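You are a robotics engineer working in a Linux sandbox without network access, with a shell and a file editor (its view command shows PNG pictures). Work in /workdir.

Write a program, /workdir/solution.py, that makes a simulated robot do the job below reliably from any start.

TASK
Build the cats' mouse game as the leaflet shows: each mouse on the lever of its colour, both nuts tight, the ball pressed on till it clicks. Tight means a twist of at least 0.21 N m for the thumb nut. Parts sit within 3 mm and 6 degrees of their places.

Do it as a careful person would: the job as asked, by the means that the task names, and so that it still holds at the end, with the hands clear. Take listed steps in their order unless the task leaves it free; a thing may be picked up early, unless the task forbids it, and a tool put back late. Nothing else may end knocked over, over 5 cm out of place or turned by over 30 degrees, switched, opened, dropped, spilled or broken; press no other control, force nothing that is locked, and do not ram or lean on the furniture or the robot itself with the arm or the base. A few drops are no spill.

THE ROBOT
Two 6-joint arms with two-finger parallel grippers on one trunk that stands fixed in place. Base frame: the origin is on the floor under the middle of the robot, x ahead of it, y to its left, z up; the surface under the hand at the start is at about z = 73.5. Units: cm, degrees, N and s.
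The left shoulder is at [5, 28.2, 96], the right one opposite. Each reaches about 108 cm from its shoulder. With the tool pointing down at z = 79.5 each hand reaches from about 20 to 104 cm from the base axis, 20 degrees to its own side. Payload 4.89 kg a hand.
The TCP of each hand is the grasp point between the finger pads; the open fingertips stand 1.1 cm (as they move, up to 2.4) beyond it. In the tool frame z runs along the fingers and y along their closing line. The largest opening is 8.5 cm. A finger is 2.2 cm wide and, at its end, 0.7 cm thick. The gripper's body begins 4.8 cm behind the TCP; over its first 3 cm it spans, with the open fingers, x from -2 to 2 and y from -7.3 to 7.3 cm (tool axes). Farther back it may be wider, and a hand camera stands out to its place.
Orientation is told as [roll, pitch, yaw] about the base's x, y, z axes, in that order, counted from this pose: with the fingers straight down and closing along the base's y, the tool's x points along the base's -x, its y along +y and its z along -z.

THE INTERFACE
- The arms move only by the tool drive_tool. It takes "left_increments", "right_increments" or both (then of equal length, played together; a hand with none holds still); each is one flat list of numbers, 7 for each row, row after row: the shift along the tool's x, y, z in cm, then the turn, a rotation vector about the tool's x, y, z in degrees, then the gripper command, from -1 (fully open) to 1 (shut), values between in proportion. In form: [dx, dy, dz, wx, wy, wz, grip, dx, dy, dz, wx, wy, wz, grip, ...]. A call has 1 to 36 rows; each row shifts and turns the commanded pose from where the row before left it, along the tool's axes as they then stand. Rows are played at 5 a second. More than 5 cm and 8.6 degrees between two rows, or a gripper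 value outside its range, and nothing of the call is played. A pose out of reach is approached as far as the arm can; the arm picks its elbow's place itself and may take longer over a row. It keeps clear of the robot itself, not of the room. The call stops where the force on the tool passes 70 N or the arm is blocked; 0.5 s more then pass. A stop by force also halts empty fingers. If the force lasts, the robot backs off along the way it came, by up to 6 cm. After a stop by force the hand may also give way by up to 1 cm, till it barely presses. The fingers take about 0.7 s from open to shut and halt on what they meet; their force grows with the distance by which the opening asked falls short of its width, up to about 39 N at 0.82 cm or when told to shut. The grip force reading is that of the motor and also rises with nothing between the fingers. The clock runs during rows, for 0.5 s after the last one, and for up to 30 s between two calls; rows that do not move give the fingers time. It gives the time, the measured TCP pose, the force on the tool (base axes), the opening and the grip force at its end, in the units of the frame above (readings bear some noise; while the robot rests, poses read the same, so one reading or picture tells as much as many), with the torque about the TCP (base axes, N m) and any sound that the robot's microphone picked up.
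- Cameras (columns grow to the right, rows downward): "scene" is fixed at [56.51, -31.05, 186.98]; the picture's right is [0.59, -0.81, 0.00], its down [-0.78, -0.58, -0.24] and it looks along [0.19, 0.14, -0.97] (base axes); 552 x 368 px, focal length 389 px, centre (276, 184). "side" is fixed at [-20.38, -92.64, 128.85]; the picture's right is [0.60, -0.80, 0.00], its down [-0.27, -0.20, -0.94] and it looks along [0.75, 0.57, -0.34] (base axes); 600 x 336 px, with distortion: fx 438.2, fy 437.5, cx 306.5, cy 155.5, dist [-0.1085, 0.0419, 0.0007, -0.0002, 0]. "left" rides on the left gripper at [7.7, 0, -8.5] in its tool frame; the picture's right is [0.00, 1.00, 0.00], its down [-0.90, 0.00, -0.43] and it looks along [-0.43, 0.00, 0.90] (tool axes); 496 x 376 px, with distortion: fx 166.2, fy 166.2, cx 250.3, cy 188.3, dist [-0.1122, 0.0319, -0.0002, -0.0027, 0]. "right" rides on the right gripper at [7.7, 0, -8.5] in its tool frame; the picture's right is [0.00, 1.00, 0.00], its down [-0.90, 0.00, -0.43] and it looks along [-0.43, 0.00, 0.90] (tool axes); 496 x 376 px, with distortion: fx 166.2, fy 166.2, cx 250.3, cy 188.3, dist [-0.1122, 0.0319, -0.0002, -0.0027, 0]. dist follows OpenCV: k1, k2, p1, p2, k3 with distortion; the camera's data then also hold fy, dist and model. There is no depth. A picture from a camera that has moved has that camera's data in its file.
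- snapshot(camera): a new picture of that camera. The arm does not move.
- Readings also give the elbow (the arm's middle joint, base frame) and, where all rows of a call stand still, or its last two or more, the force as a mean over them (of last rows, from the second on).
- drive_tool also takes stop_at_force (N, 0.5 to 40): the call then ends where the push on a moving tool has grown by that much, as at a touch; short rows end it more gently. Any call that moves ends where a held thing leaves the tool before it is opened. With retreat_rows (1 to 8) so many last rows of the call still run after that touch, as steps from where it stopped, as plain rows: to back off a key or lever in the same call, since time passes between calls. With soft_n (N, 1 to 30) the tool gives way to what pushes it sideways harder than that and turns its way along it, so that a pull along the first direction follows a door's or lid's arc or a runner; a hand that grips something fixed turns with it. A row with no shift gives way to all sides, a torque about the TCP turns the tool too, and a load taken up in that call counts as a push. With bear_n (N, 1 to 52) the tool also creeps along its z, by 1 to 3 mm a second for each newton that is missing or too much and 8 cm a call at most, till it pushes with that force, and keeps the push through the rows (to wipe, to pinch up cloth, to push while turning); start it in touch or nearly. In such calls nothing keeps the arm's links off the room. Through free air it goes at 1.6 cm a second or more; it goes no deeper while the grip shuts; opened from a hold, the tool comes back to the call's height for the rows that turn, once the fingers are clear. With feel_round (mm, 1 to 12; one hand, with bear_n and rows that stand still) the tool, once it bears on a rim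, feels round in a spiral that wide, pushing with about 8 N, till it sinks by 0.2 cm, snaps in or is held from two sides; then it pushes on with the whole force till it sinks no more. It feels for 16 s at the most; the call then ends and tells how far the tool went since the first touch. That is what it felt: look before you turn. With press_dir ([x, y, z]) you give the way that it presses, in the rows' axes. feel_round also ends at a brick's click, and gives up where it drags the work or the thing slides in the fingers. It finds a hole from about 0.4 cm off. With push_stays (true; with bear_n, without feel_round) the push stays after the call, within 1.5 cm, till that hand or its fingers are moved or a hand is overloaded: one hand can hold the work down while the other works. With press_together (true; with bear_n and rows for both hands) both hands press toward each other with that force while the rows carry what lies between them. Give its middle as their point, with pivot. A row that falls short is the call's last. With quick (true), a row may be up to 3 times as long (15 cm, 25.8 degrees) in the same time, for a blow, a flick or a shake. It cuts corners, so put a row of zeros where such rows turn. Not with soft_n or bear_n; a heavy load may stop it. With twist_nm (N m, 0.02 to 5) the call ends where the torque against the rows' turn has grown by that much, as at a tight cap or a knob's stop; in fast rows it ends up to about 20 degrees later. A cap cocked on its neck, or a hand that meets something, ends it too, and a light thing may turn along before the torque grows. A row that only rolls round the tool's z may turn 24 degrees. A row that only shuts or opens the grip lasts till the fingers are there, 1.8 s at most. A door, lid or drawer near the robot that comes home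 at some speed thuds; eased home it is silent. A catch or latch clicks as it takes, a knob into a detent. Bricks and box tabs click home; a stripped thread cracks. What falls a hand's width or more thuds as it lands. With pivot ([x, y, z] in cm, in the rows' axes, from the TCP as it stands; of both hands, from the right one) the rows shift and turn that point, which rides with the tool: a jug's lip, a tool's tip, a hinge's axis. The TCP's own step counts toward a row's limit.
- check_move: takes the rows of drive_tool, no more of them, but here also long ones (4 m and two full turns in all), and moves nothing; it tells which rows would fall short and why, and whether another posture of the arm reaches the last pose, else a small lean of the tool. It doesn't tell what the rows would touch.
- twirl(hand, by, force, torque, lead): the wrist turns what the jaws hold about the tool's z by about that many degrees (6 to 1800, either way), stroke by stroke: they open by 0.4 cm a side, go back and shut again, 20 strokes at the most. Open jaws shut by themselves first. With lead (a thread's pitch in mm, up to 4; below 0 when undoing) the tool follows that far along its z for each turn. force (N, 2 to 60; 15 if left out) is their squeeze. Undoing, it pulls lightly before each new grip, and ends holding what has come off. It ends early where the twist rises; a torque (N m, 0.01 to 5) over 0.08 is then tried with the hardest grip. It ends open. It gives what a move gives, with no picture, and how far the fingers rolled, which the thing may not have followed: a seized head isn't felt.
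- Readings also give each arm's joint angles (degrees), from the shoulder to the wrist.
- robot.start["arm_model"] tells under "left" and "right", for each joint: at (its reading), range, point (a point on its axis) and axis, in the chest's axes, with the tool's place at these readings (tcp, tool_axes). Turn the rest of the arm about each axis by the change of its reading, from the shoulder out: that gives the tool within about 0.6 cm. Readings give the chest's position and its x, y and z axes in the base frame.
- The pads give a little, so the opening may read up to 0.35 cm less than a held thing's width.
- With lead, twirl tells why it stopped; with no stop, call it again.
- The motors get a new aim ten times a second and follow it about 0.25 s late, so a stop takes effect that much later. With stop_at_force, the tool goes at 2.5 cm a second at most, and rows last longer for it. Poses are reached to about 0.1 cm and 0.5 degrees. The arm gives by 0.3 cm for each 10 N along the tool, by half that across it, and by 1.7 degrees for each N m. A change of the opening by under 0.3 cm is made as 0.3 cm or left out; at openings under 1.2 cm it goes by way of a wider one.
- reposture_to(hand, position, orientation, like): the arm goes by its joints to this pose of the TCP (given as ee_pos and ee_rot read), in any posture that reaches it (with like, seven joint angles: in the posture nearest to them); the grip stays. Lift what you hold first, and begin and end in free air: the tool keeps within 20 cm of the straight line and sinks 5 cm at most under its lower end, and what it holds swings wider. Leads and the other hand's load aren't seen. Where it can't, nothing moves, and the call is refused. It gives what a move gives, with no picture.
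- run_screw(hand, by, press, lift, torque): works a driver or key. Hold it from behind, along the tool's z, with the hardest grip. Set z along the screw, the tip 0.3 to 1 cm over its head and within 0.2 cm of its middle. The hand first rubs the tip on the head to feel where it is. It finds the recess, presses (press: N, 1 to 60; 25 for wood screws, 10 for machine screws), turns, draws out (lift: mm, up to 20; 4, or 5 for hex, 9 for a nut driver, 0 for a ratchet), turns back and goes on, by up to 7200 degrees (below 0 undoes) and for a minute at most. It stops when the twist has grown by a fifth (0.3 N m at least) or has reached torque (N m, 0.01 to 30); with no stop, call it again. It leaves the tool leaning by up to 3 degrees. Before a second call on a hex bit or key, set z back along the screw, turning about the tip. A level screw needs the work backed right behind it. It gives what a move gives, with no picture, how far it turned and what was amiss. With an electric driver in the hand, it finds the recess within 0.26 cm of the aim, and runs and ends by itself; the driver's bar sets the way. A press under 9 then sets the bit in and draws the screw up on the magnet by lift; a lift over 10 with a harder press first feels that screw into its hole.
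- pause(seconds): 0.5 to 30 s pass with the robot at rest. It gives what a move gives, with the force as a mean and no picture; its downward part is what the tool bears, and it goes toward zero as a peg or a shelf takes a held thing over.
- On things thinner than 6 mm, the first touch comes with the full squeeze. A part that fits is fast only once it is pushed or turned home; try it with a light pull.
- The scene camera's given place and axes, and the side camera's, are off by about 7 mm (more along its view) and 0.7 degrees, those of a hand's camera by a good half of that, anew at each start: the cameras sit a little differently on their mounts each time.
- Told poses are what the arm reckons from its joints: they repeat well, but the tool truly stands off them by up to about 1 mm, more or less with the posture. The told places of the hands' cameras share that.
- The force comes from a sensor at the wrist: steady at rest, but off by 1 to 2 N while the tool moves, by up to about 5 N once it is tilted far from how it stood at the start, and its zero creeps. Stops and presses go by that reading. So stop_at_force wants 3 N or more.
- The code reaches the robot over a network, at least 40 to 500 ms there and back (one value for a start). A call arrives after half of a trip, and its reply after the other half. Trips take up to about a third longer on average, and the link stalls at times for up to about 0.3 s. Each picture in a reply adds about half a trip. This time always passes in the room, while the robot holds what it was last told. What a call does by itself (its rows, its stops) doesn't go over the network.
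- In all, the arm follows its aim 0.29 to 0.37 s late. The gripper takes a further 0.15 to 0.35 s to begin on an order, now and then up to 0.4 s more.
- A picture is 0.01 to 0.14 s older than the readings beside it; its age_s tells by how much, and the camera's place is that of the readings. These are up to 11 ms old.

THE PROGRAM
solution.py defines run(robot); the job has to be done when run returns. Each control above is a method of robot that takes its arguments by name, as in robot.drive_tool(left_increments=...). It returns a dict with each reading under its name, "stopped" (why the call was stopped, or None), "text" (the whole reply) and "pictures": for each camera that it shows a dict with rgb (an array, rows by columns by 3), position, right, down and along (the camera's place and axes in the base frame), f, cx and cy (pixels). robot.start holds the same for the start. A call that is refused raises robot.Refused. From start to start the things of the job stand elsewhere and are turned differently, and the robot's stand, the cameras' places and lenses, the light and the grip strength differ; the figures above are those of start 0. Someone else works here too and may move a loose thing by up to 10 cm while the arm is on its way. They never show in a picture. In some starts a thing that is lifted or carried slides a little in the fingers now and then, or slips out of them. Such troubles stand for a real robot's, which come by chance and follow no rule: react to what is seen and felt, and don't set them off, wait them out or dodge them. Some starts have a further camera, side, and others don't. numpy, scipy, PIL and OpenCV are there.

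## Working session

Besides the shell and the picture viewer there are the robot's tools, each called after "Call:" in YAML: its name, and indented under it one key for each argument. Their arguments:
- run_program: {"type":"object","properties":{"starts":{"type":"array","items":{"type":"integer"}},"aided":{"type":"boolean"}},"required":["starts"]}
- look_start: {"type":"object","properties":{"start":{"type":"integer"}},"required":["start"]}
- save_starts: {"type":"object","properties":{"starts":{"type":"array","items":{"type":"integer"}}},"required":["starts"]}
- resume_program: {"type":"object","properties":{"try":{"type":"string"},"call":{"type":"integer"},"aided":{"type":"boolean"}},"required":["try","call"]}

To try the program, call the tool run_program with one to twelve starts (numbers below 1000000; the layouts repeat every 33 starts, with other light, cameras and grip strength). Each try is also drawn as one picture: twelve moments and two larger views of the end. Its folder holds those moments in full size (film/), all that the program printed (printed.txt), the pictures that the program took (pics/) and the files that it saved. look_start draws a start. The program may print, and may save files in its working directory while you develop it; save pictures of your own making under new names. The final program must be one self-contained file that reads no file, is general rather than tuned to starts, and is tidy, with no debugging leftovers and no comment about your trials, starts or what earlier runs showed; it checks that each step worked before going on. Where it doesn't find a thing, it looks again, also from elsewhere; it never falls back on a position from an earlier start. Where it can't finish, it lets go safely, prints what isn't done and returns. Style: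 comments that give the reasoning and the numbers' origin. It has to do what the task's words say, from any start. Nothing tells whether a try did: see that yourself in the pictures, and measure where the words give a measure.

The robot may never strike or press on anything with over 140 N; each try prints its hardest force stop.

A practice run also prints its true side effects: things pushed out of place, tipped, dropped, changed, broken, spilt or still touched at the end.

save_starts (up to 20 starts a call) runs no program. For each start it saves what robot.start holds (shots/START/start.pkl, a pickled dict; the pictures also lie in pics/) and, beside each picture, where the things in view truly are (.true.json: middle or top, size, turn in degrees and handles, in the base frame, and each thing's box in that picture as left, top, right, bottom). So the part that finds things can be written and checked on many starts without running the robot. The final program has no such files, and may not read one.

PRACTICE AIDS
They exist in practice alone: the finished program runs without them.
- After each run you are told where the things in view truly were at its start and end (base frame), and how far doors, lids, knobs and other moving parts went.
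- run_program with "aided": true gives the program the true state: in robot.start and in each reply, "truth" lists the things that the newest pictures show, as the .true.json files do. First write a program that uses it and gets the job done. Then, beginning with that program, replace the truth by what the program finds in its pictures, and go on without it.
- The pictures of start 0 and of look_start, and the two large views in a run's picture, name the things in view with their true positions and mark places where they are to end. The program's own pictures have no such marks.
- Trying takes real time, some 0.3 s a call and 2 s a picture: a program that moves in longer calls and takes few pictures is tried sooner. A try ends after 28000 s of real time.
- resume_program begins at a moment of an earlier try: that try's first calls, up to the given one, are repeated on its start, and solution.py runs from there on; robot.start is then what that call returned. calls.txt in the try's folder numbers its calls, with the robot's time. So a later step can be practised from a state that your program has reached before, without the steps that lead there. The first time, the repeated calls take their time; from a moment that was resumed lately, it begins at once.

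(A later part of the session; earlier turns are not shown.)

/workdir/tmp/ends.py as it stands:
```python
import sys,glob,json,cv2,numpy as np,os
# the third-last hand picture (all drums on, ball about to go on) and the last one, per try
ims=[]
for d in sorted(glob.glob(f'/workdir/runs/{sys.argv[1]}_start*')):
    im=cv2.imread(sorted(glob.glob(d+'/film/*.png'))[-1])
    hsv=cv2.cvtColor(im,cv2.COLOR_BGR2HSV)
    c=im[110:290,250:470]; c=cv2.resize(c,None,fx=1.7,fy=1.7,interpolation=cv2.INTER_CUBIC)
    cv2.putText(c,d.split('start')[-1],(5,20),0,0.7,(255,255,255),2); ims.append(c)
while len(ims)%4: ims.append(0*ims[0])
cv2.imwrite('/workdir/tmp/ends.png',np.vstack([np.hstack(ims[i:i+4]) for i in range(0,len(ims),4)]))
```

Call:
run_program:
  starts: [121,122,123,124,125,126,127,128,129,130,131,132]
  aided: false

```text
start 121: the program ran to its end; ended at 2278 s after 785 calls; force stops 0; side effects: none; picture: runs/055_start121/film.png
truly, at the start (base frame, cm): beech base middle [88.7, -18.0, 83.8], turned -90.0 degrees; red lever middle [91.0, 13.8, 75.7], turned -90.0 degrees; red mouse middle [62.9, -46.4, 74.8], turned 91.0 degrees; yellow lever middle [91.0, 6.3, 75.7], turned -90.0 degrees; yellow mouse middle [78.2, 12.3, 76.6], turned -90.0 degrees; green lever middle [91.0, -42.3, 75.7], turned -90.0 degrees; green mouse middle [78.2, -48.3, 76.6], turned -90.0 degrees; blue lever middle [91.0, -49.8, 75.7], turned -90.0 degrees; blue mouse middle [62.3, 20.8, 74.8], turned 93.0 degrees; keeper bar middle [84.3, 29.6, 74.8], turned 41.0 degrees; back wall middle [88.0, -57.5, 77.1], turned 0.0 degrees; side block middle [63.9, -1.5, 76.2], turned -172.0 degrees; side block middle [74.4, -0.2, 77.1], turned 0.0 degrees; cheese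 lid middle [72.1, -18.6, 75.0], turned -90.0 degrees; beige sisal drum middle [71.0, 8.0, 76.4], turned -90.0 degrees; teal sisal drum middle [64.6, -27.1, 76.0], turned 98.0 degrees
truly, at the end (base frame, cm): beech base middle [81.8, -18.0, 83.8], turned -90.0 degrees; red lever middle [80.1, -6.0, 78.6], turned -90.0 degrees; red mouse middle [86.2, -6.1, 80.7], turned -90.0 degrees; yellow lever middle [80.1, -10.9, 78.6], turned -90.0 degrees; yellow mouse middle [86.3, -10.9, 80.7], turned -91.0 degrees; green lever middle [80.1, -15.9, 78.6], turned -91.0 degrees; green mouse middle [86.2, -16.1, 80.7], turned -89.0 degrees; blue lever middle [80.1, -21.0, 78.6], turned -90.0 degrees; blue mouse middle [86.3, -21.0, 80.7], turned -90.0 degrees; keeper bar middle [78.8, -13.4, 79.7], turned -90.0 degrees; back wall middle [90.4, -13.5, 78.6], turned 90.0 degrees; side block middle [86.3, -2.1, 78.6], turned -90.0 degrees; side block middle [86.3, -24.8, 78.6], turned -91.0 degrees; cheese lid middle [86.3, -13.4, 82.0], turned -90.0 degrees; beige sisal drum middle [79.7, -32.0, 85.9], turned -126.0 degrees; teal sisal drum middle [79.7, -31.9, 81.9], turned 85.0 degrees
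Setback: the white block could not be set down.
The game is built.

start 122: the program ran to its end; ended at 1655 s after 621 calls; force stops 0; side effects: none; picture: runs/055_start122/film.png
truly, at the start (base frame, cm): beech base middle [88.7, -8.0, 83.8], turned -90.0 degrees; red lever middle [91.0, 23.8, 75.7], turned -90.0 degrees; red mouse middle [69.2, -37.5, 76.6], turned 113.0 degrees; yellow lever middle [91.0, 16.3, 75.7], turned -90.0 degrees; yellow mouse middle [67.9, 34.1, 76.6], turned -122.0 degrees; green lever middle [91.0, -32.3, 75.7], turned -90.0 degrees; green mouse middle [78.2, -38.3, 76.6], turned -90.0 degrees; blue lever middle [91.0, -39.8, 75.7], turned -90.0 degrees; blue mouse middle [71.5, 47.3, 75.7], turned -54.0 degrees; keeper bar middle [88.0, 31.5, 75.0], turned 0.0 degrees; back wall middle [95.3, -47.4, 77.1], turned 11.0 degrees; side block middle [68.9, 9.8, 77.1], turned 0.0 degrees; side block middle [74.4, 9.8, 77.1], turned 0.0 degrees; cheese lid middle [72.1, -8.6, 75.0], turned -90.0 degrees; beige sisal drum middle [76.6, 41.1, 75.5], turned -89.0 degrees; teal sisal drum middle [65.2, -28.7, 76.1], turned 148.0 degrees
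truly, at the end (base frame, cm): beech base middle [78.4, -8.1, 83.8], turned -90.0 degrees; red lever middle [76.7, 3.9, 78.6], turned -91.0 degrees; red mouse middle [82.9, 3.7, 80.7], turned -92.0 degrees; yellow lever middle [76.8, -1.1, 78.6], turned -90.0 degrees; yellow mouse middle [82.9, -1.1, 80.7], turned -90.0 degrees; green lever middle [76.7, -6.1, 78.6], turned -90.0 degrees; green mouse middle [82.8, -6.1, 80.7], turned -91.0 degrees; blue lever middle [76.7, -11.1, 78.6], turned -91.0 degrees; blue mouse middle [82.9, -11.2, 80.7], turned -88.0 degrees; keeper bar middle [75.5, -3.6, 79.7], turned -90.0 degrees; back wall middle [87.0, -3.6, 78.6], turned 90.0 degrees; side block middle [83.0, 7.6, 78.6], turned -90.0 degrees; side block middle [82.9, -15.0, 78.6], turned -91.0 degrees; cheese lid middle [83.0, -3.5, 82.0], turned -90.0 degrees; beige sisal drum middle [76.4, -22.1, 85.9], turned -165.0 degrees; teal sisal drum middle [76.4, -22.1, 81.9], turned 179.0 degrees
The game is built.

start 123: the program ran to its end; ended at 1937 s after 660 calls; force stops 0; side effects: none; picture: runs/055_start123/film.png
truly, at the start (base frame, cm): beech base middle [88.7, -8.0, 83.8], turned -90.0 degrees; red lever middle [91.0, 23.8, 75.7], turned -90.0 degrees; red mouse middle [62.3, -48.9, 75.7], turned 45.0 degrees; yellow lever middle [91.0, 16.3, 75.7], turned -90.0 degrees; yellow mouse middle [64.5, 18.8, 75.7], turned 136.0 degrees; green lever middle [91.0, -32.3, 75.7], turned -90.0 degrees; green mouse middle [64.9, -39.7, 75.7], turned -87.0 degrees; blue lever middle [92.5, -39.5, 75.7], turned -85.0 degrees; blue mouse middle [82.2, 36.1, 76.6], turned 15.0 degrees; keeper bar middle [88.0, 31.5, 75.0], turned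 0.0 degrees; back wall middle [80.7, -50.0, 77.1], turned -7.0 degrees; side block middle [68.9, 9.8, 77.1], turned 0.0 degrees; side block middle [62.8, 8.4, 76.2], turned -14.0 degrees; cheese lid middle [72.1, -8.6, 75.0], turned -90.0 degrees; beige sisal drum middle [71.0, 18.0, 76.4], turned -90.0 degrees; teal sisal drum middle [71.0, -34.0, 76.4], turned -90.0 degrees
truly, at the end (base frame, cm): beech base middle [78.2, -8.1, 83.8], turned -90.0 degrees; red lever middle [76.6, 3.8, 78.6], turned -90.0 degrees; red mouse middle [82.8, 3.9, 80.7], turned -89.0 degrees; yellow lever middle [76.6, -1.1, 78.6], turned -90.0 degrees; yellow mouse middle [82.8, -1.1, 80.7], turned -91.0 degrees; green lever middle [76.6, -6.1, 78.6], turned -90.0 degrees; green mouse middle [82.8, -6.1, 80.7], turned -91.0 degrees; blue lever middle [76.6, -11.1, 78.6], turned -90.0 degrees; blue mouse middle [82.7, -11.0, 80.7], turned -89.0 degrees; keeper bar middle [75.3, -3.6, 79.7], turned -90.0 degrees; back wall middle [86.9, -3.7, 78.6], turned 90.0 degrees; side block middle [82.8, -15.0, 78.6], turned 90.0 degrees; side block middle [82.9, 7.6, 78.6], turned -91.0 degrees; cheese lid middle [82.8, -3.7, 82.0], turned -90.0 degrees; beige sisal drum middle [76.3, -22.1, 85.9], turned -90.0 degrees; teal sisal drum middle [76.1, -22.2, 81.9], turned -75.0 degrees
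Setback: the blue mouse is not in the fingers.
Setback: the teal drum is not where it was.
Setback: the teal drum is not in the fingers.
The game is built.

start 124: the program ran to its end; ended at 1969 s after 690 calls; force stops 0; side effects: none; picture: runs/055_start124/film.png
truly, at the start (base frame, cm): beech base middle [88.7, -3.0, 83.8], turned -90.0 degrees; red lever middle [91.0, 28.8, 75.7], turned -90.0 degrees; red mouse middle [63.5, -11.7, 75.7], turned 35.0 degrees; yellow lever middle [91.0, 21.3, 75.7], turned -90.0 degrees; yellow mouse middle [78.8, 46.1, 74.8], turned -9.0 degrees; green lever middle [91.0, -27.3, 75.7], turned -90.0 degrees; green mouse middle [72.7, -34.6, 76.6], turned 152.0 degrees; blue lever middle [91.0, -34.8, 75.7], turned -90.0 degrees; blue mouse middle [64.2, 41.2, 75.7], turned 90.0 degrees; keeper bar middle [88.0, 36.5, 75.0], turned 0.0 degrees; back wall middle [89.2, -44.7, 77.1], turned 19.0 degrees; side block middle [63.9, -2.6, 76.7], turned -74.0 degrees; side block middle [74.4, 14.8, 77.1], turned 0.0 degrees; cheese lid middle [72.1, -3.6, 75.0], turned -90.0 degrees; beige sisal drum middle [71.2, 30.5, 76.4], turned -105.0 degrees; teal sisal drum middle [65.1, -27.7, 76.1], turned 6.0 degrees
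truly, at the end (base frame, cm): beech base middle [77.4, -3.0, 83.8], turned -91.0 degrees; red lever middle [75.9, 8.9, 78.6], turned -91.0 degrees; red mouse middle [82.1, 8.9, 80.7], turned -91.0 degrees; yellow lever middle [75.8, 4.0, 78.6], turned -90.0 degrees; yellow mouse middle [82.0, 3.9, 80.7], turned -91.0 degrees; green lever middle [75.8, -1.1, 78.6], turned -91.0 degrees; green mouse middle [81.9, -1.2, 80.7], turned -91.0 degrees; blue lever middle [75.8, -6.1, 78.6], turned -90.0 degrees; blue mouse middle [81.9, -6.1, 80.7], turned -92.0 degrees; keeper bar middle [74.5, 1.5, 79.7], turned -91.0 degrees; back wall middle [86.1, 1.5, 78.6], turned 90.0 degrees; side block middle [81.9, -9.8, 78.6], turned 89.0 degrees; side block middle [82.2, 12.7, 78.6], turned -91.0 degrees; cheese lid middle [82.1, 1.5, 82.0], turned -91.0 degrees; beige sisal drum middle [75.4, -17.0, 85.9], turned -120.0 degrees; teal sisal drum middle [75.3, -16.9, 81.9], turned 6.0 degrees
The game is built.

start 125: the program ran to its end; ended at 1656 s after 633 calls; force stops 0; side effects: none; picture: runs/055_start125/film.png
truly, at the start (base frame, cm): beech base middle [88.7, 2.0, 83.8], turned -90.0 degrees; red lever middle [91.0, 33.8, 75.7], turned -90.0 degrees; red mouse middle [65.5, -44.1, 75.7], turned 144.0 degrees; yellow lever middle [91.0, 26.3, 75.7], turned -90.0 degrees; yellow mouse middle [77.5, 46.5, 76.6], turned -172.0 degrees; green lever middle [91.0, -22.3, 75.7], turned -90.0 degrees; green mouse middle [79.3, -29.8, 76.6], turned -138.0 degrees; blue lever middle [91.0, -29.8, 75.7], turned -90.0 degrees; blue mouse middle [78.2, 26.3, 76.6], turned -90.0 degrees; keeper bar middle [88.0, 41.5, 75.0], turned 0.0 degrees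; back wall middle [88.0, -37.5, 77.1], turned 0.0 degrees; side block middle [68.9, 19.8, 77.1], turned 0.0 degrees; side block middle [63.8, 21.8, 76.2], turned 169.0 degrees; cheese lid middle [72.1, 1.4, 75.0], turned -90.0 degrees; beige sisal drum middle [89.7, 48.4, 76.1], turned 112.0 degrees; teal sisal drum middle [68.1, -23.6, 76.4], turned -105.0 degrees
truly, at the end (base frame, cm): beech base middle [79.6, 1.9, 83.8], turned -90.0 degrees; red lever middle [77.9, 13.9, 78.6], turned -90.0 degrees; red mouse middle [84.1, 13.8, 80.7], turned -91.0 degrees; yellow lever middle [77.9, 8.8, 78.6], turned -90.0 degrees; yellow mouse middle [84.1, 8.8, 80.7], turned -90.0 degrees; green lever middle [78.0, 4.0, 78.6], turned -90.0 degrees; green mouse middle [84.1, 3.9, 80.7], turned -90.0 degrees; blue lever middle [78.0, -1.0, 78.6], turned -90.0 degrees; blue mouse middle [84.2, -1.1, 80.7], turned -90.0 degrees; keeper bar middle [76.6, 6.4, 79.7], turned -90.0 degrees; back wall middle [88.2, 6.5, 78.6], turned 90.0 degrees; side block middle [84.1, -4.9, 78.6], turned -90.0 degrees; side block middle [84.0, 17.7, 78.6], turned 90.0 degrees; cheese lid middle [84.2, 6.5, 82.0], turned -90.0 degrees; beige sisal drum middle [77.7, -12.1, 85.9], turned 21.0 degrees; teal sisal drum middle [77.6, -12.0, 81.9], turned -105.0 degrees
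The game is built.

start 126: the program ran to its end; ended at 1837 s after 772 calls; force stops 0; side effects: none; picture: runs/055_start126/film.png
truly, at the start (base frame, cm): beech base middle [88.7, -8.0, 83.8], turned -90.0 degrees; red lever middle [85.9, 25.2, 75.7], turned -98.0 degrees; red mouse middle [76.1, -29.3, 76.6], turned -2.0 degrees; yellow lever middle [91.0, 16.3, 75.7], turned -90.0 degrees; yellow mouse middle [64.1, 30.5, 75.7], turned 5.0 degrees; green lever middle [91.0, -32.3, 75.7], turned -90.0 degrees; green mouse middle [62.7, -50.1, 74.8], turned 89.0 degrees; blue lever middle [91.0, -39.8, 75.7], turned -90.0 degrees; blue mouse middle [78.2, 16.3, 76.6], turned -90.0 degrees; keeper bar middle [88.0, 31.5, 75.0], turned 0.0 degrees; back wall middle [88.0, -47.5, 77.1], turned 0.0 degrees; side block middle [64.1, 12.5, 76.7], turned -48.0 degrees; side block middle [74.4, 9.8, 77.1], turned 0.0 degrees; cheese lid middle [72.1, -8.6, 75.0], turned -90.0 degrees; beige sisal drum middle [69.5, 44.3, 75.5], turned 129.0 degrees; teal sisal drum middle [63.4, -15.4, 75.5], turned 96.0 degrees
truly, at the end (base frame, cm): beech base middle [78.2, -8.2, 83.8], turned -90.0 degrees; red lever middle [76.6, 3.8, 78.6], turned -90.0 degrees; red mouse middle [82.9, 3.8, 80.7], turned -91.0 degrees; yellow lever middle [76.6, -1.1, 78.6], turned -90.0 degrees; yellow mouse middle [82.7, -1.3, 80.7], turned -90.0 degrees; green lever middle [76.6, -6.2, 78.6], turned -91.0 degrees; green mouse middle [82.8, -6.3, 80.7], turned -90.0 degrees; blue lever middle [76.5, -11.2, 78.6], turned -91.0 degrees; blue mouse middle [82.7, -11.2, 80.7], turned -92.0 degrees; keeper bar middle [75.2, -3.6, 79.7], turned -90.0 degrees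; back wall middle [86.9, -3.7, 78.6], turned 90.0 degrees; side block middle [82.7, -14.9, 78.6], turned -90.0 degrees; side block middle [82.9, 7.5, 78.6], turned -90.0 degrees; cheese lid middle [82.8, -3.7, 82.0], turned -90.0 degrees; beige sisal drum middle [76.1, -22.2, 85.9], turned 173.0 degrees; teal sisal drum middle [76.1, -22.2, 81.9], turned 94.0 degrees
Setback: the yellow mouse was not found.
The game is built.

start 127: the program ran to its end; ended at 1589 s after 626 calls; force stops 0; side effects: none; picture: runs/055_start127/film.png
truly, at the start (base frame, cm): beech base middle [88.7, 2.0, 83.8], turned -90.0 degrees; red lever middle [91.0, 33.8, 75.7], turned -90.0 degrees; red mouse middle [62.6, -35.0, 75.7], turned -99.0 degrees; yellow lever middle [91.0, 26.3, 75.7], turned -90.0 degrees; yellow mouse middle [90.6, 54.8, 75.7], turned -168.0 degrees; green lever middle [91.0, -22.3, 75.7], turned -90.0 degrees; green mouse middle [78.2, -28.3, 76.6], turned -90.0 degrees; blue lever middle [91.0, -29.8, 75.7], turned -90.0 degrees; blue mouse middle [78.2, 26.3, 76.6], turned -90.0 degrees; keeper bar middle [88.0, 41.5, 75.0], turned 0.0 degrees; back wall middle [85.9, -38.9, 77.1], turned 3.0 degrees; side block middle [68.9, 19.8, 77.1], turned 0.0 degrees; side block middle [63.0, 25.2, 76.2], turned 29.0 degrees; cheese lid middle [72.1, 1.4, 75.0], turned -90.0 degrees; beige sisal drum middle [79.9, 48.8, 76.0], turned 166.0 degrees; teal sisal drum middle [67.2, -17.9, 76.4], turned -77.0 degrees
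truly, at the end (base frame, cm): beech base middle [79.5, 1.8, 83.8], turned -90.0 degrees; red lever middle [77.9, 13.8, 78.6], turned -89.0 degrees; red mouse middle [84.1, 13.9, 80.7], turned -88.0 degrees; yellow lever middle [77.9, 8.8, 78.6], turned -90.0 degrees; yellow mouse middle [84.1, 8.8, 80.7], turned -91.0 degrees; green lever middle [77.8, 3.8, 78.6], turned -91.0 degrees; green mouse middle [84.0, 3.7, 80.7], turned -88.0 degrees; blue lever middle [77.8, -1.1, 78.6], turned -90.0 degrees; blue mouse middle [83.9, -1.1, 80.7], turned -89.0 degrees; keeper bar middle [76.6, 6.3, 79.7], turned -90.0 degrees; back wall middle [88.2, 6.2, 78.6], turned 90.0 degrees; side block middle [84.1, -5.1, 78.6], turned -91.0 degrees; side block middle [84.2, 17.5, 78.6], turned -91.0 degrees; cheese lid middle [84.1, 6.2, 82.0], turned -90.0 degrees; beige sisal drum middle [77.5, -12.2, 85.9], turned 60.0 degrees; teal sisal drum middle [77.4, -12.3, 81.9], turned -93.0 degrees
The game is built.

start 128: the program ran to its end; ended at 2131 s after 857 calls; force stops 0; side effects: none; picture: runs/055_start128/film.png
truly, at the start (base frame, cm): beech base middle [93.7, -8.0, 83.8], turned -90.0 degrees; red lever middle [96.0, 23.8, 75.7], turned -90.0 degrees; red mouse middle [79.5, -25.6, 76.6], turned -146.0 degrees; yellow lever middle [96.0, 16.3, 75.7], turned -90.0 degrees; yellow mouse middle [77.3, 34.6, 76.6], turned -114.0 degrees; green lever middle [96.0, -32.3, 75.7], turned -90.0 degrees; green mouse middle [83.2, -38.3, 76.6], turned -90.0 degrees; blue lever middle [96.0, -39.8, 75.7], turned -90.0 degrees; blue mouse middle [78.1, 43.5, 75.7], turned -125.0 degrees; keeper bar middle [93.0, 31.5, 75.0], turned 0.0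 degrees; back wall middle [93.0, -47.5, 77.1], turned 0.0 degrees; side block middle [68.5, 13.8, 76.2], turned -178.0 degrees; side block middle [67.9, -6.5, 76.2], turned -6.0 degrees; cheese lid middle [77.1, -8.6, 75.0], turned -90.0 degrees; beige sisal drum middle [91.3, 47.0, 75.5], turned 174.0 degrees; teal sisal drum middle [73.3, -35.3, 76.4], turned 106.0 degrees
truly, at the end (base frame, cm): beech base middle [77.2, -6.3, 83.7], turned -93.0 degrees; red lever middle [76.2, 5.8, 78.5], turned -93.0 degrees; red mouse middle [82.3, 5.5, 80.7], turned -92.0 degrees; yellow lever middle [76.0, 0.8, 78.5], turned -93.0 degrees; yellow mouse middle [82.1, 0.5, 80.7], turned -94.0 degrees; green lever middle [75.7, -4.2, 78.5], turned -93.0 degrees; green mouse middle [81.8, -4.6, 80.7], turned -92.0 degrees; blue lever middle [75.4, -9.2, 78.5], turned -93.0 degrees; blue mouse middle [81.5, -9.5, 80.7], turned -93.0 degrees; keeper bar middle [74.5, -1.6, 79.6], turned -93.0 degrees; back wall middle [86.0, -2.3, 78.7], turned 87.0 degrees; side block middle [82.6, 9.2, 78.6], turned 87.0 degrees; side block middle [81.4, -13.4, 78.6], turned 87.0 degrees; cheese lid middle [82.0, -2.1, 82.0], turned -93.0 degrees; beige sisal drum middle [74.4, -20.2, 85.8], turned 66.0 degrees; teal sisal drum middle [74.4, -20.1, 89.8], turned 143.0 degrees
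Setback: the pink ball is not in the fingers.
Setback: the red lever is not in the fingers.
Setback: the blue lever is not in the fingers.
Setback: the beige drum is not in the fingers.
Setback: the teal drum is not in the fingers.
Setback: the base is not where it was.
Setback: the base was not where it had been.
The game is built.

start 129: the program ran to its end; ended at 2106 s after 857 calls; force stops 0; side effects: none; picture: runs/055_start129/film.png
truly, at the start (base frame, cm): beech base middle [93.7, -3.0, 83.8], turned -90.0 degrees; red lever middle [96.0, 28.8, 75.7], turned -90.0 degrees; red mouse middle [67.7, -11.3, 74.8], turned -93.0 degrees; yellow lever middle [96.0, 21.3, 75.7], turned -90.0 degrees; yellow mouse middle [90.8, 41.8, 76.6], turned 168.0 degrees; green lever middle [82.8, -27.7, 75.7], turned 85.0 degrees; green mouse middle [83.2, -33.3, 76.6], turned -90.0 degrees; blue lever middle [96.0, -34.8, 75.7], turned -90.0 degrees; blue mouse middle [69.3, 29.8, 75.7], turned 16.0 degrees; keeper bar middle [93.0, 36.5, 75.0], turned 0.0 degrees; back wall middle [93.0, -42.5, 77.1], turned 0.0 degrees; side block middle [67.9, 18.1, 76.2], turned 31.0 degrees; side block middle [70.0, 3.1, 76.2], turned 176.0 degrees; cheese lid middle [77.1, -3.6, 75.0], turned -90.0 degrees; beige sisal drum middle [73.6, 45.7, 75.5], turned -72.0 degrees; teal sisal drum middle [69.0, -20.4, 76.0], turned -66.0 degrees
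truly, at the end (base frame, cm): beech base middle [76.9, -3.0, 83.7], turned -90.0 degrees; red lever middle [75.3, 9.0, 78.5], turned -91.0 degrees; red mouse middle [81.5, 8.9, 80.7], turned -91.0 degrees; yellow lever middle [75.3, 4.0, 78.5], turned -91.0 degrees; yellow mouse middle [81.5, 3.9, 80.7], turned -89.0 degrees; green lever middle [75.3, -1.0, 78.5], turned -90.0 degrees; green mouse middle [81.4, -1.1, 80.7], turned -90.0 degrees; blue lever middle [75.3, -6.1, 78.5], turned -90.0 degrees; blue mouse middle [81.4, -6.2, 80.7], turned -90.0 degrees; keeper bar middle [74.0, 1.5, 79.5], turned -90.0 degrees; back wall middle [85.6, 1.4, 78.7], turned 89.0 degrees; side block middle [81.5, -9.9, 78.6], turned -90.0 degrees; side block middle [81.5, 12.8, 78.6], turned 90.0 degrees; cheese lid middle [81.5, 1.4, 81.9], turned -90.0 degrees; beige sisal drum middle [74.8, -17.0, 85.8], turned -85.0 degrees; teal sisal drum middle [74.9, -16.9, 81.8], turned -56.0 degrees
Setback: the white block is not in the fingers.
Setback: the red lever is not where it was.
Setback: the green lever is not in the fingers.
Setback: the green lever is not in the fingers.
Setback: the blue mouse is not in the fingers.
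Setback: the beige drum has slid too far in the fingers.
Setback: the teal drum is not in the fingers.
The game is built.

start 130: the program ran to its end; ended at 2050 s after 729 calls; force stops 0; side effects: none; picture: runs/055_start130/film.png
truly, at the start (base frame, cm): beech base middle [93.7, 2.0, 83.8], turned -90.0 degrees; red lever middle [96.0, 33.8, 75.7], turned -90.0 degrees; red mouse middle [68.3, -5.1, 75.7], turned -33.0 degrees; yellow lever middle [96.0, 26.3, 75.7], turned -90.0 degrees; yellow mouse middle [69.4, 24.9, 75.7], turned -82.0 degrees; green lever middle [96.0, -22.3, 75.7], turned -90.0 degrees; green mouse middle [81.2, -31.7, 76.6], turned 97.0 degrees; blue lever middle [96.0, -29.8, 75.7], turned -90.0 degrees; blue mouse middle [88.5, 46.5, 76.6], turned -2.0 degrees; keeper bar middle [93.0, 41.5, 75.0], turned 0.0 degrees; back wall middle [93.0, -37.5, 77.1], turned 0.0 degrees; side block middle [69.0, 11.2, 76.7], turned -106.0 degrees; side block middle [79.4, 19.8, 77.1], turned 0.0 degrees; cheese lid middle [77.1, 1.4, 75.0], turned -90.0 degrees; beige sisal drum middle [76.0, 28.0, 76.4], turned -90.0 degrees; teal sisal drum middle [73.3, -22.9, 76.4], turned -111.0 degrees
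truly, at the end (base frame, cm): beech base middle [79.7, 1.9, 83.8], turned -90.0 degrees; red lever middle [78.1, 13.8, 78.6], turned -92.0 degrees; red mouse middle [84.3, 13.6, 80.7], turned -90.0 degrees; yellow lever middle [78.1, 9.0, 78.6], turned -91.0 degrees; yellow mouse middle [84.2, 8.9, 80.7], turned -93.0 degrees; green lever middle [78.1, 3.9, 78.6], turned -90.0 degrees; green mouse middle [84.3, 3.9, 80.7], turned -90.0 degrees; blue lever middle [78.0, -1.1, 78.6], turned -90.0 degrees; blue mouse middle [84.2, -1.1, 80.7], turned -91.0 degrees; keeper bar middle [76.7, 6.4, 79.7], turned -90.0 degrees; back wall middle [88.4, 6.3, 78.6], turned 90.0 degrees; side block middle [84.2, -4.9, 78.6], turned 89.0 degrees; side block middle [84.4, 17.8, 78.6], turned -91.0 degrees; cheese lid middle [84.3, 6.3, 82.0], turned -90.0 degrees; beige sisal drum middle [77.6, -12.0, 77.9], turned -74.0 degrees; teal sisal drum middle [77.7, -12.0, 81.9], turned -111.0 degrees
Setback: the red mouse is not where it was.
Setback: the red mouse is not where it was.
Setback: the ball did not click.
The game is built.

start 131: the program ran to its end; ended at 1587 s after 622 calls; force stops 0; side effects: none; picture: runs/055_start131/film.png
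truly, at the start (base frame, cm): beech base middle [88.7, -8.0, 83.8], turned -90.0 degrees; red lever middle [90.1, 40.6, 74.8], turned 96.0 degrees; red mouse middle [62.4, -43.5, 75.7], turned 61.0 degrees; yellow lever middle [91.0, 16.3, 75.7], turned -90.0 degrees; yellow mouse middle [71.6, 45.6, 75.7], turned 143.0 degrees; green lever middle [91.0, -32.3, 75.7], turned -90.0 degrees; green mouse middle [78.2, -38.3, 76.6], turned -90.0 degrees; blue lever middle [91.0, -39.8, 75.7], turned -90.0 degrees; blue mouse middle [77.0, 41.2, 75.7], turned 102.0 degrees; keeper bar middle [88.0, 31.5, 75.0], turned 0.0 degrees; back wall middle [88.0, -47.5, 77.1], turned 0.0 degrees; side block middle [63.1, -12.0, 76.2], turned -32.0 degrees; side block middle [64.2, 14.0, 76.2], turned -2.0 degrees; cheese lid middle [72.1, -8.6, 75.0], turned -90.0 degrees; beige sisal drum middle [80.9, 25.0, 76.4], turned -179.0 degrees; teal sisal drum middle [63.4, -31.5, 75.5], turned 55.0 degrees
truly, at the end (base frame, cm): beech base middle [78.2, -8.0, 83.8], turned -90.0 degrees; red lever middle [76.6, 3.9, 78.6], turned -90.0 degrees; red mouse middle [82.8, 3.9, 80.7], turned -91.0 degrees; yellow lever middle [76.6, -1.0, 78.6], turned -91.0 degrees; yellow mouse middle [82.7, -1.2, 80.7], turned -91.0 degrees; green lever middle [76.6, -5.9, 78.6], turned -90.0 degrees; green mouse middle [82.8, -6.0, 80.7], turned -89.0 degrees; blue lever middle [76.6, -11.0, 78.6], turned -90.0 degrees; blue mouse middle [82.7, -11.0, 80.7], turned -89.0 degrees; keeper bar middle [75.3, -3.5, 79.7], turned -90.0 degrees; back wall middle [86.8, -3.5, 78.6], turned 90.0 degrees; side block middle [82.8, -14.8, 78.6], turned 90.0 degrees; side block middle [82.9, 7.7, 78.6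], turned -91.0 degrees; cheese lid middle [82.8, -3.5, 82.0], turned -90.0 degrees; beige sisal drum middle [76.2, -21.9, 85.9], turned 166.0 degrees; teal sisal drum middle [76.1, -22.0, 81.9], turned 54.0 degrees
Setback: the pink ball is not in the fingers.
The game is built.

start 132: the program ran to its end; ended at 1890 s after 726 calls; force stops 0; side effects: none; picture: runs/055_start132/film.png
truly, at the start (base frame, cm): beech base middle [88.7, -18.0, 83.8], turned -90.0 degrees; red lever middle [91.0, 13.8, 75.7], turned -90.0 degrees; red mouse middle [62.5, -34.4, 74.8], turned -85.0 degrees; yellow lever middle [91.0, 6.3, 75.7], turned -90.0 degrees; yellow mouse middle [79.3, 16.4, 76.6], turned 163.0 degrees; green lever middle [91.0, -42.3, 75.7], turned -90.0 degrees; green mouse middle [64.3, -48.7, 75.7], turned 166.0 degrees; blue lever middle [92.0, -50.1, 75.7], turned 102.0 degrees; blue mouse middle [79.6, 30.4, 75.7], turned -68.0 degrees; keeper bar middle [88.0, 21.5, 75.0], turned 0.0 degrees; back wall middle [88.0, -57.5, 77.1], turned 0.0 degrees; side block middle [63.5, 12.3, 76.7], turned 120.0 degrees; side block middle [74.4, -0.2, 77.1], turned 0.0 degrees; cheese lid middle [72.1, -18.6, 75.0], turned -90.0 degrees; beige sisal drum middle [72.0, 15.8, 76.4], turned -180.0 degrees; teal sisal drum middle [63.2, -55.9, 75.5], turned 96.0 degrees
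truly, at the end (base frame, cm): beech base middle [81.7, -18.1, 83.8], turned -89.0 degrees; red lever middle [80.0, -6.2, 78.6], turned -90.0 degrees; red mouse middle [86.1, -6.2, 80.7], turned -90.0 degrees; yellow lever middle [80.0, -11.1, 78.6], turned -89.0 degrees; yellow mouse middle [86.2, -11.0, 80.7], turned -90.0 degrees; green lever middle [80.0, -16.1, 78.6], turned -90.0 degrees; green mouse middle [86.3, -16.1, 80.7], turned -89.0 degrees; blue lever middle [80.1, -21.1, 78.6], turned -89.0 degrees; blue mouse middle [86.3, -21.0, 80.7], turned -90.0 degrees; keeper bar middle [78.7, -13.7, 79.7], turned 91.0 degrees; back wall middle [90.3, -13.6, 78.6], turned 90.0 degrees; side block middle [86.3, -24.8, 78.6], turned 91.0 degrees; side block middle [86.1, -2.3, 78.6], turned -89.0 degrees; cheese lid middle [86.2, -13.5, 82.0], turned 91.0 degrees; beige sisal drum middle [80.0, -32.1, 85.9], turned 136.0 degrees; teal sisal drum middle [79.9, -32.1, 81.9], turned 127.0 degrees
Setback: the cheese lid is not in the fingers.
Setback: the green lever is not where it was.
Setback: the brown keeper is not in the fingers.
The game is built.
```

```bash
cd /workdir; cmp solution.py tmp/final_j.py && echo same; python3 tmp/ends.py 055; tail -40 runs/055_start130/calls.txt | cut -c1-200; for s in 121 122 123 124 125 126 127 128 129 130 131 132; do echo $s $(grep -c twirl runs/055_start$s/calls.txt) $(grep -ci "snap\b" runs/055_start$s/calls.txt); done
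```

```text
same
690 1961.9 s drive_tool
691 1963.9 s drive_tool
692 1965.5 s drive_tool
693 1967.3 s drive_tool
694 1971.0 s drive_tool
695 1978.3 s drive_tool
696 1978.7 s snapshot
697 1981.9 s drive_tool
698 1982.2 s snapshot
699 1984.2 s drive_tool
700 1984.6 s snapshot
701 1986.3 s drive_tool
702 1986.7 s snapshot
703 1990.3 s drive_tool
704 1990.8 s snapshot
705 1992.8 s drive_tool
706 1994.5 s drive_tool
707 1996.7 s drive_tool
708 1998.8 s drive_tool
709 2001.6 s drive_tool
710 2002.9 s drive_tool
711 2005.0 s drive_tool
712 2008.6 s drive_tool
713 2009.0 s snapshot
714 2012.7 s drive_tool
715 2013.0 s snapshot
716 2018.8 s drive_tool
717 2023.5 s drive_tool
718 2023.8 s snapshot
719 2028.4 s drive_tool
720 2028.8 s snapshot
721 2031.4 s drive_tool
722 2033.4 s drive_tool
723 2036.3 s drive_tool
724 2038.4 s drive_tool
725 2040.3 s drive_tool
726 2041.9 s drive_tool
727 2044.3 s drive_tool
728 2044.7 s snapshot
729 2049.4 s drive_tool
121 4 0
122 4 0
123 4 0
124 4 0
125 4 0
126 4 0
127 4 0
128 4 0
129 4 0
130 5 0
131 4 0
132 5 0
```

View /workdir/tmp/ends.png

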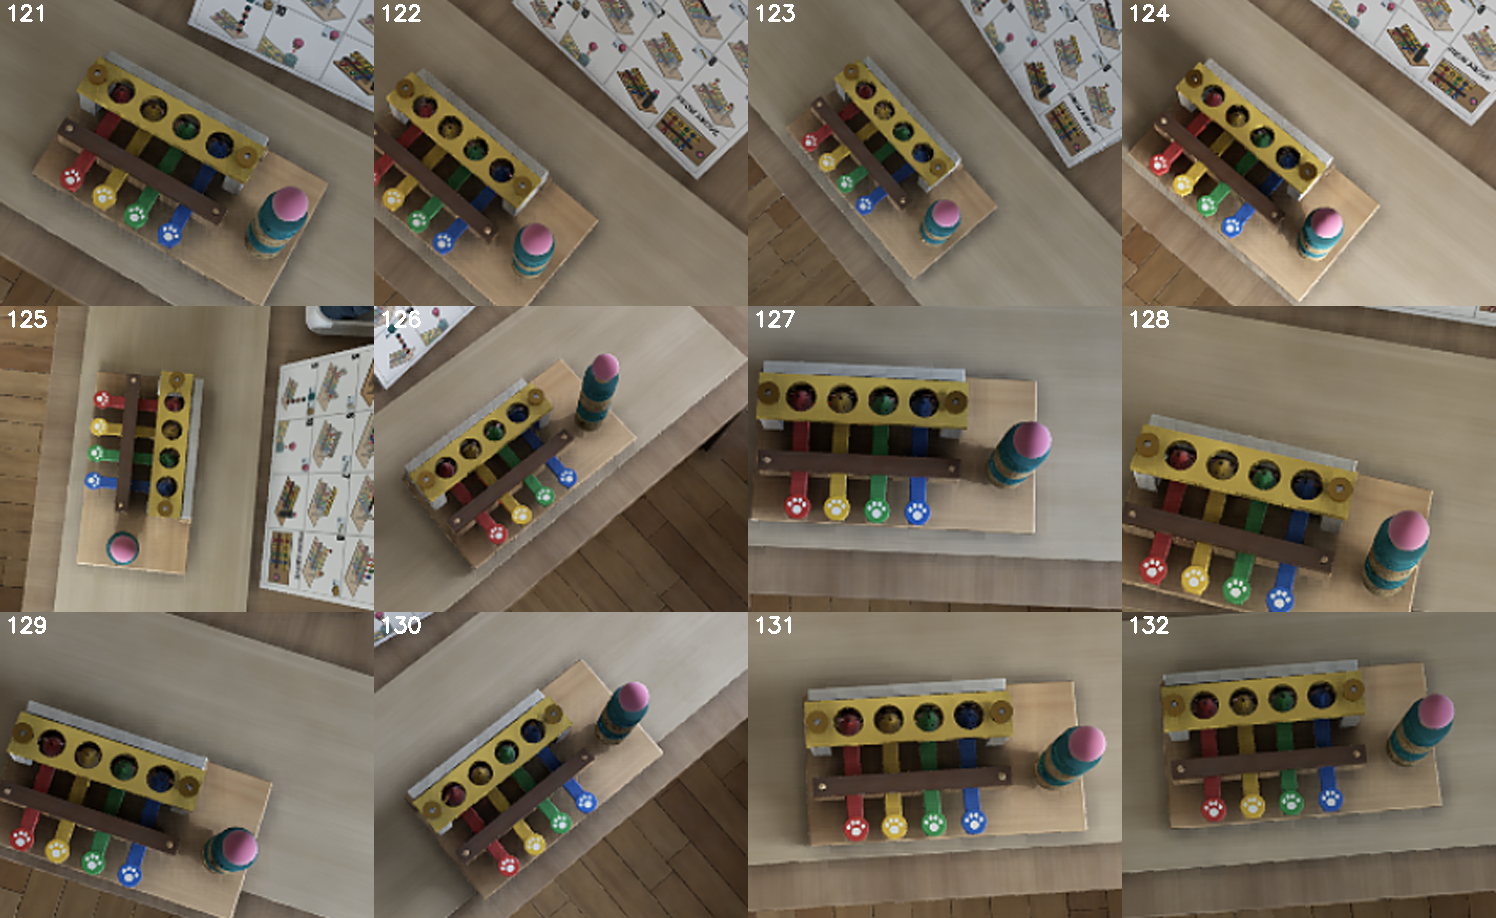

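```bash
cd /workdir; sed -n 178,232p src/80_build.py; python3 - <<'EOF'
import glob,cv2,numpy as np,os
for s,k in (130,16),(128,16):
    fs=sorted(f for f in glob.glob(f'/workdir/runs/055_start{s}/pics/*.png'))
    print(s,len(fs),[os.path.basename(f) for f in fs[-40:]])
EOF
```

```text
        arm.go(shifted(arm.aim, RISE * Z), step=1.5)
        raise Setback("a nut did not get tight")

    def slip_on(self, arm, home):
        """Lowers the ball over its pin. The grip is too light to feel by, but where the pin rubs
        or misses, the ball slides up or tips in the fingers, and the camera sees that."""
        ball, up = self.held, unit((arm.aim - home)[:3, 3])

        def seen(view):
            """How far along the fingers it is, and its axis. Squeezed, it looks farther off than
            it is, so only the direction in which it is seen counts."""
            body = Body(ball.shape, ball.T, (0.5, 0.1, 0.5, 0.5, 8, 0.5), held=True)
            fit([body], [view], (), (8, 5, 3, 2, 1))
            eye = (inv(view.true_tool) @ view.eye)[:3, 3]
            ray = body.T[:3, 3] - eye
            return eye[2] + ray[2] * (ball.T[0, 3] - eye[0]) / ray[0], body.T[:3, 2]

        (first, upright), slid = seen(arm.look()), 0
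        for _ in range(3):
            arm.go(shifted(home, (0.35 - slid) * up), step=0.15)  # the click comes at 0.15
            depth, axis = seen(arm.look())
            slid = max(1.25 * (first - depth), slid)  # it shows a fifth too small
            height = (arm.tool - home)[:3, 3] @ up + slid
            log("   slip on", round(slid, 2), round(height, 2), round(angle(axis, upright), 1), arm.tool[:3, 3] - home[:3, 3], arm.read("ft_force"), bool(arm.reply["stopped"]))  # DBG
            # At a height of 1.1 the pin's tip is just in the mouth of the bore.
            if height > 1.1 or slid > 1.2 or angle(axis, upright) > 8:
                break
            if height < 0.7:
                return
        self.width = arm.grip(self.width - 0.8)  # tipped, it would drop out of the light grip
        caught = arm.go(shifted(arm.aim, 3 * Z), step=0.2, stop_at_force=TOUCH)
        log("   lifted", caught, arm.opening, arm.read("gripper_force"), arm.tool[:3, 3] - home[:3, 3])  # DBG
        if not caught:  # else the pin has it after all
            self.in_hand(arm.look())
            raise Setback("the ball missed its pin")

    def press_on(self, arm, seat):
        """Presses on the ball's top with the shut fingertips, ever harder till it clicks."""
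        top = pose(seat[:3, 3] + (2 + finger_reach(0)) * Z, turn(Z, angles_of(arm.aim)[2]) @ DOWN)
        arm.grip(0)
        self.fly(arm, shifted(top, 2.2 * Z))
        touched = arm.go(shifted(top, -0.7 * Z), step=0.25, stop_at_force=TOUCH)
        for force in (10, 18, 26, 34, 42, 50, 52) if touched else ():  # push fits take 5 to 45 N
            arm.play([arm.aim] * 5, bear_n=force)
            log("   press", force, arm.tool[:3, 3] - top[:3, 3], arm.read("ft_force"), arm.reply.get("heard"))  # DBG
            if arm.clicked or arm.tool[2, 3] < top[2, 3] - 0.8:
                break
        arm.go(shifted(top, 3 * Z), step=1)
        arm.grip(OPEN)
        if not any(either.clicked for either in self.arms):  # no other part makes that sound
            raise Setback("the ball did not click")

    def prepare(self, part, step):
        """Returns the move that takes the part to its seat. Where none does so from where it is,
        as it leans, lies or is too far off, it is first stood on a better spot."""
130 228 ['640_left.png', '642_left.png', '648_left.png', '652_right.png', '654_right.png', '657_right.png', '663_right.png', '665_right.png', '670_right.png', '672_right.png', '674_right.png', '677_right.png', '687_right.png', '690_right.png', '693_right.png', '698_right.png', '700_right.png', '705_right.png', '708_left.png', '710_left.png', '713_left.png', '723_left.png', '725_left.png', '728_left.png', '734_left.png', '736_left.png', '741_left.png', '743_left.png', '745_left.png', '748_left.png', '756_left.png', '758_left.png', '760_left.png', '762_left.png', '764_left.png', '773_left.png', '775_left.png', '779_right.png', '781_right.png', '789_right.png']
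128 274 ['811_right.png', '817_right.png', '819_right.png', '822_left.png', '824_left.png', '826_left.png', '828_left.png', '830_left.png', '832_left.png', '834_left.png', '837_right.png', '839_right.png', '841_right.png', '843_right.png', '845_right.png', '847_right.png', '849_right.png', '851_right.png', '854_right.png', '856_right.png', '858_right.png', '860_right.png', '862_right.png', '864_right.png', '866_right.png', '868_right.png', '870_right.png', '873_right.png', '878_right.png', '880_right.png', '885_right.png', '887_right.png', '889_right.png', '892_right.png', '898_right.png', '900_right.png', '902_right.png', '904_right.png', '906_right.png', '918_right.png']
```

```bash
cd /workdir; python3 - <<'EOF'
import glob,cv2,numpy as np,os
def sheet(s,sel,name):
    fs=sorted(glob.glob(f'/workdir/runs/055_start{s}/pics/*.png')); fs=sel(fs); ims=[]
    for f in fs:
        im=cv2.resize(cv2.imread(f),(372,282)); cv2.putText(im,os.path.basename(f)[:-4],(4,18),0,.6,(0,255,255),2); ims.append(im)
    cv2.imwrite(name,np.vstack([np.hstack(ims[i:i+4]) for i in range(0,len(ims),4)]))
sheet(130,lambda f:f[-12:],'tmp/a130.png')
sheet(128,lambda f:f[-48:-36],'tmp/a128.png')
EOF
```

```text
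(no output)
```

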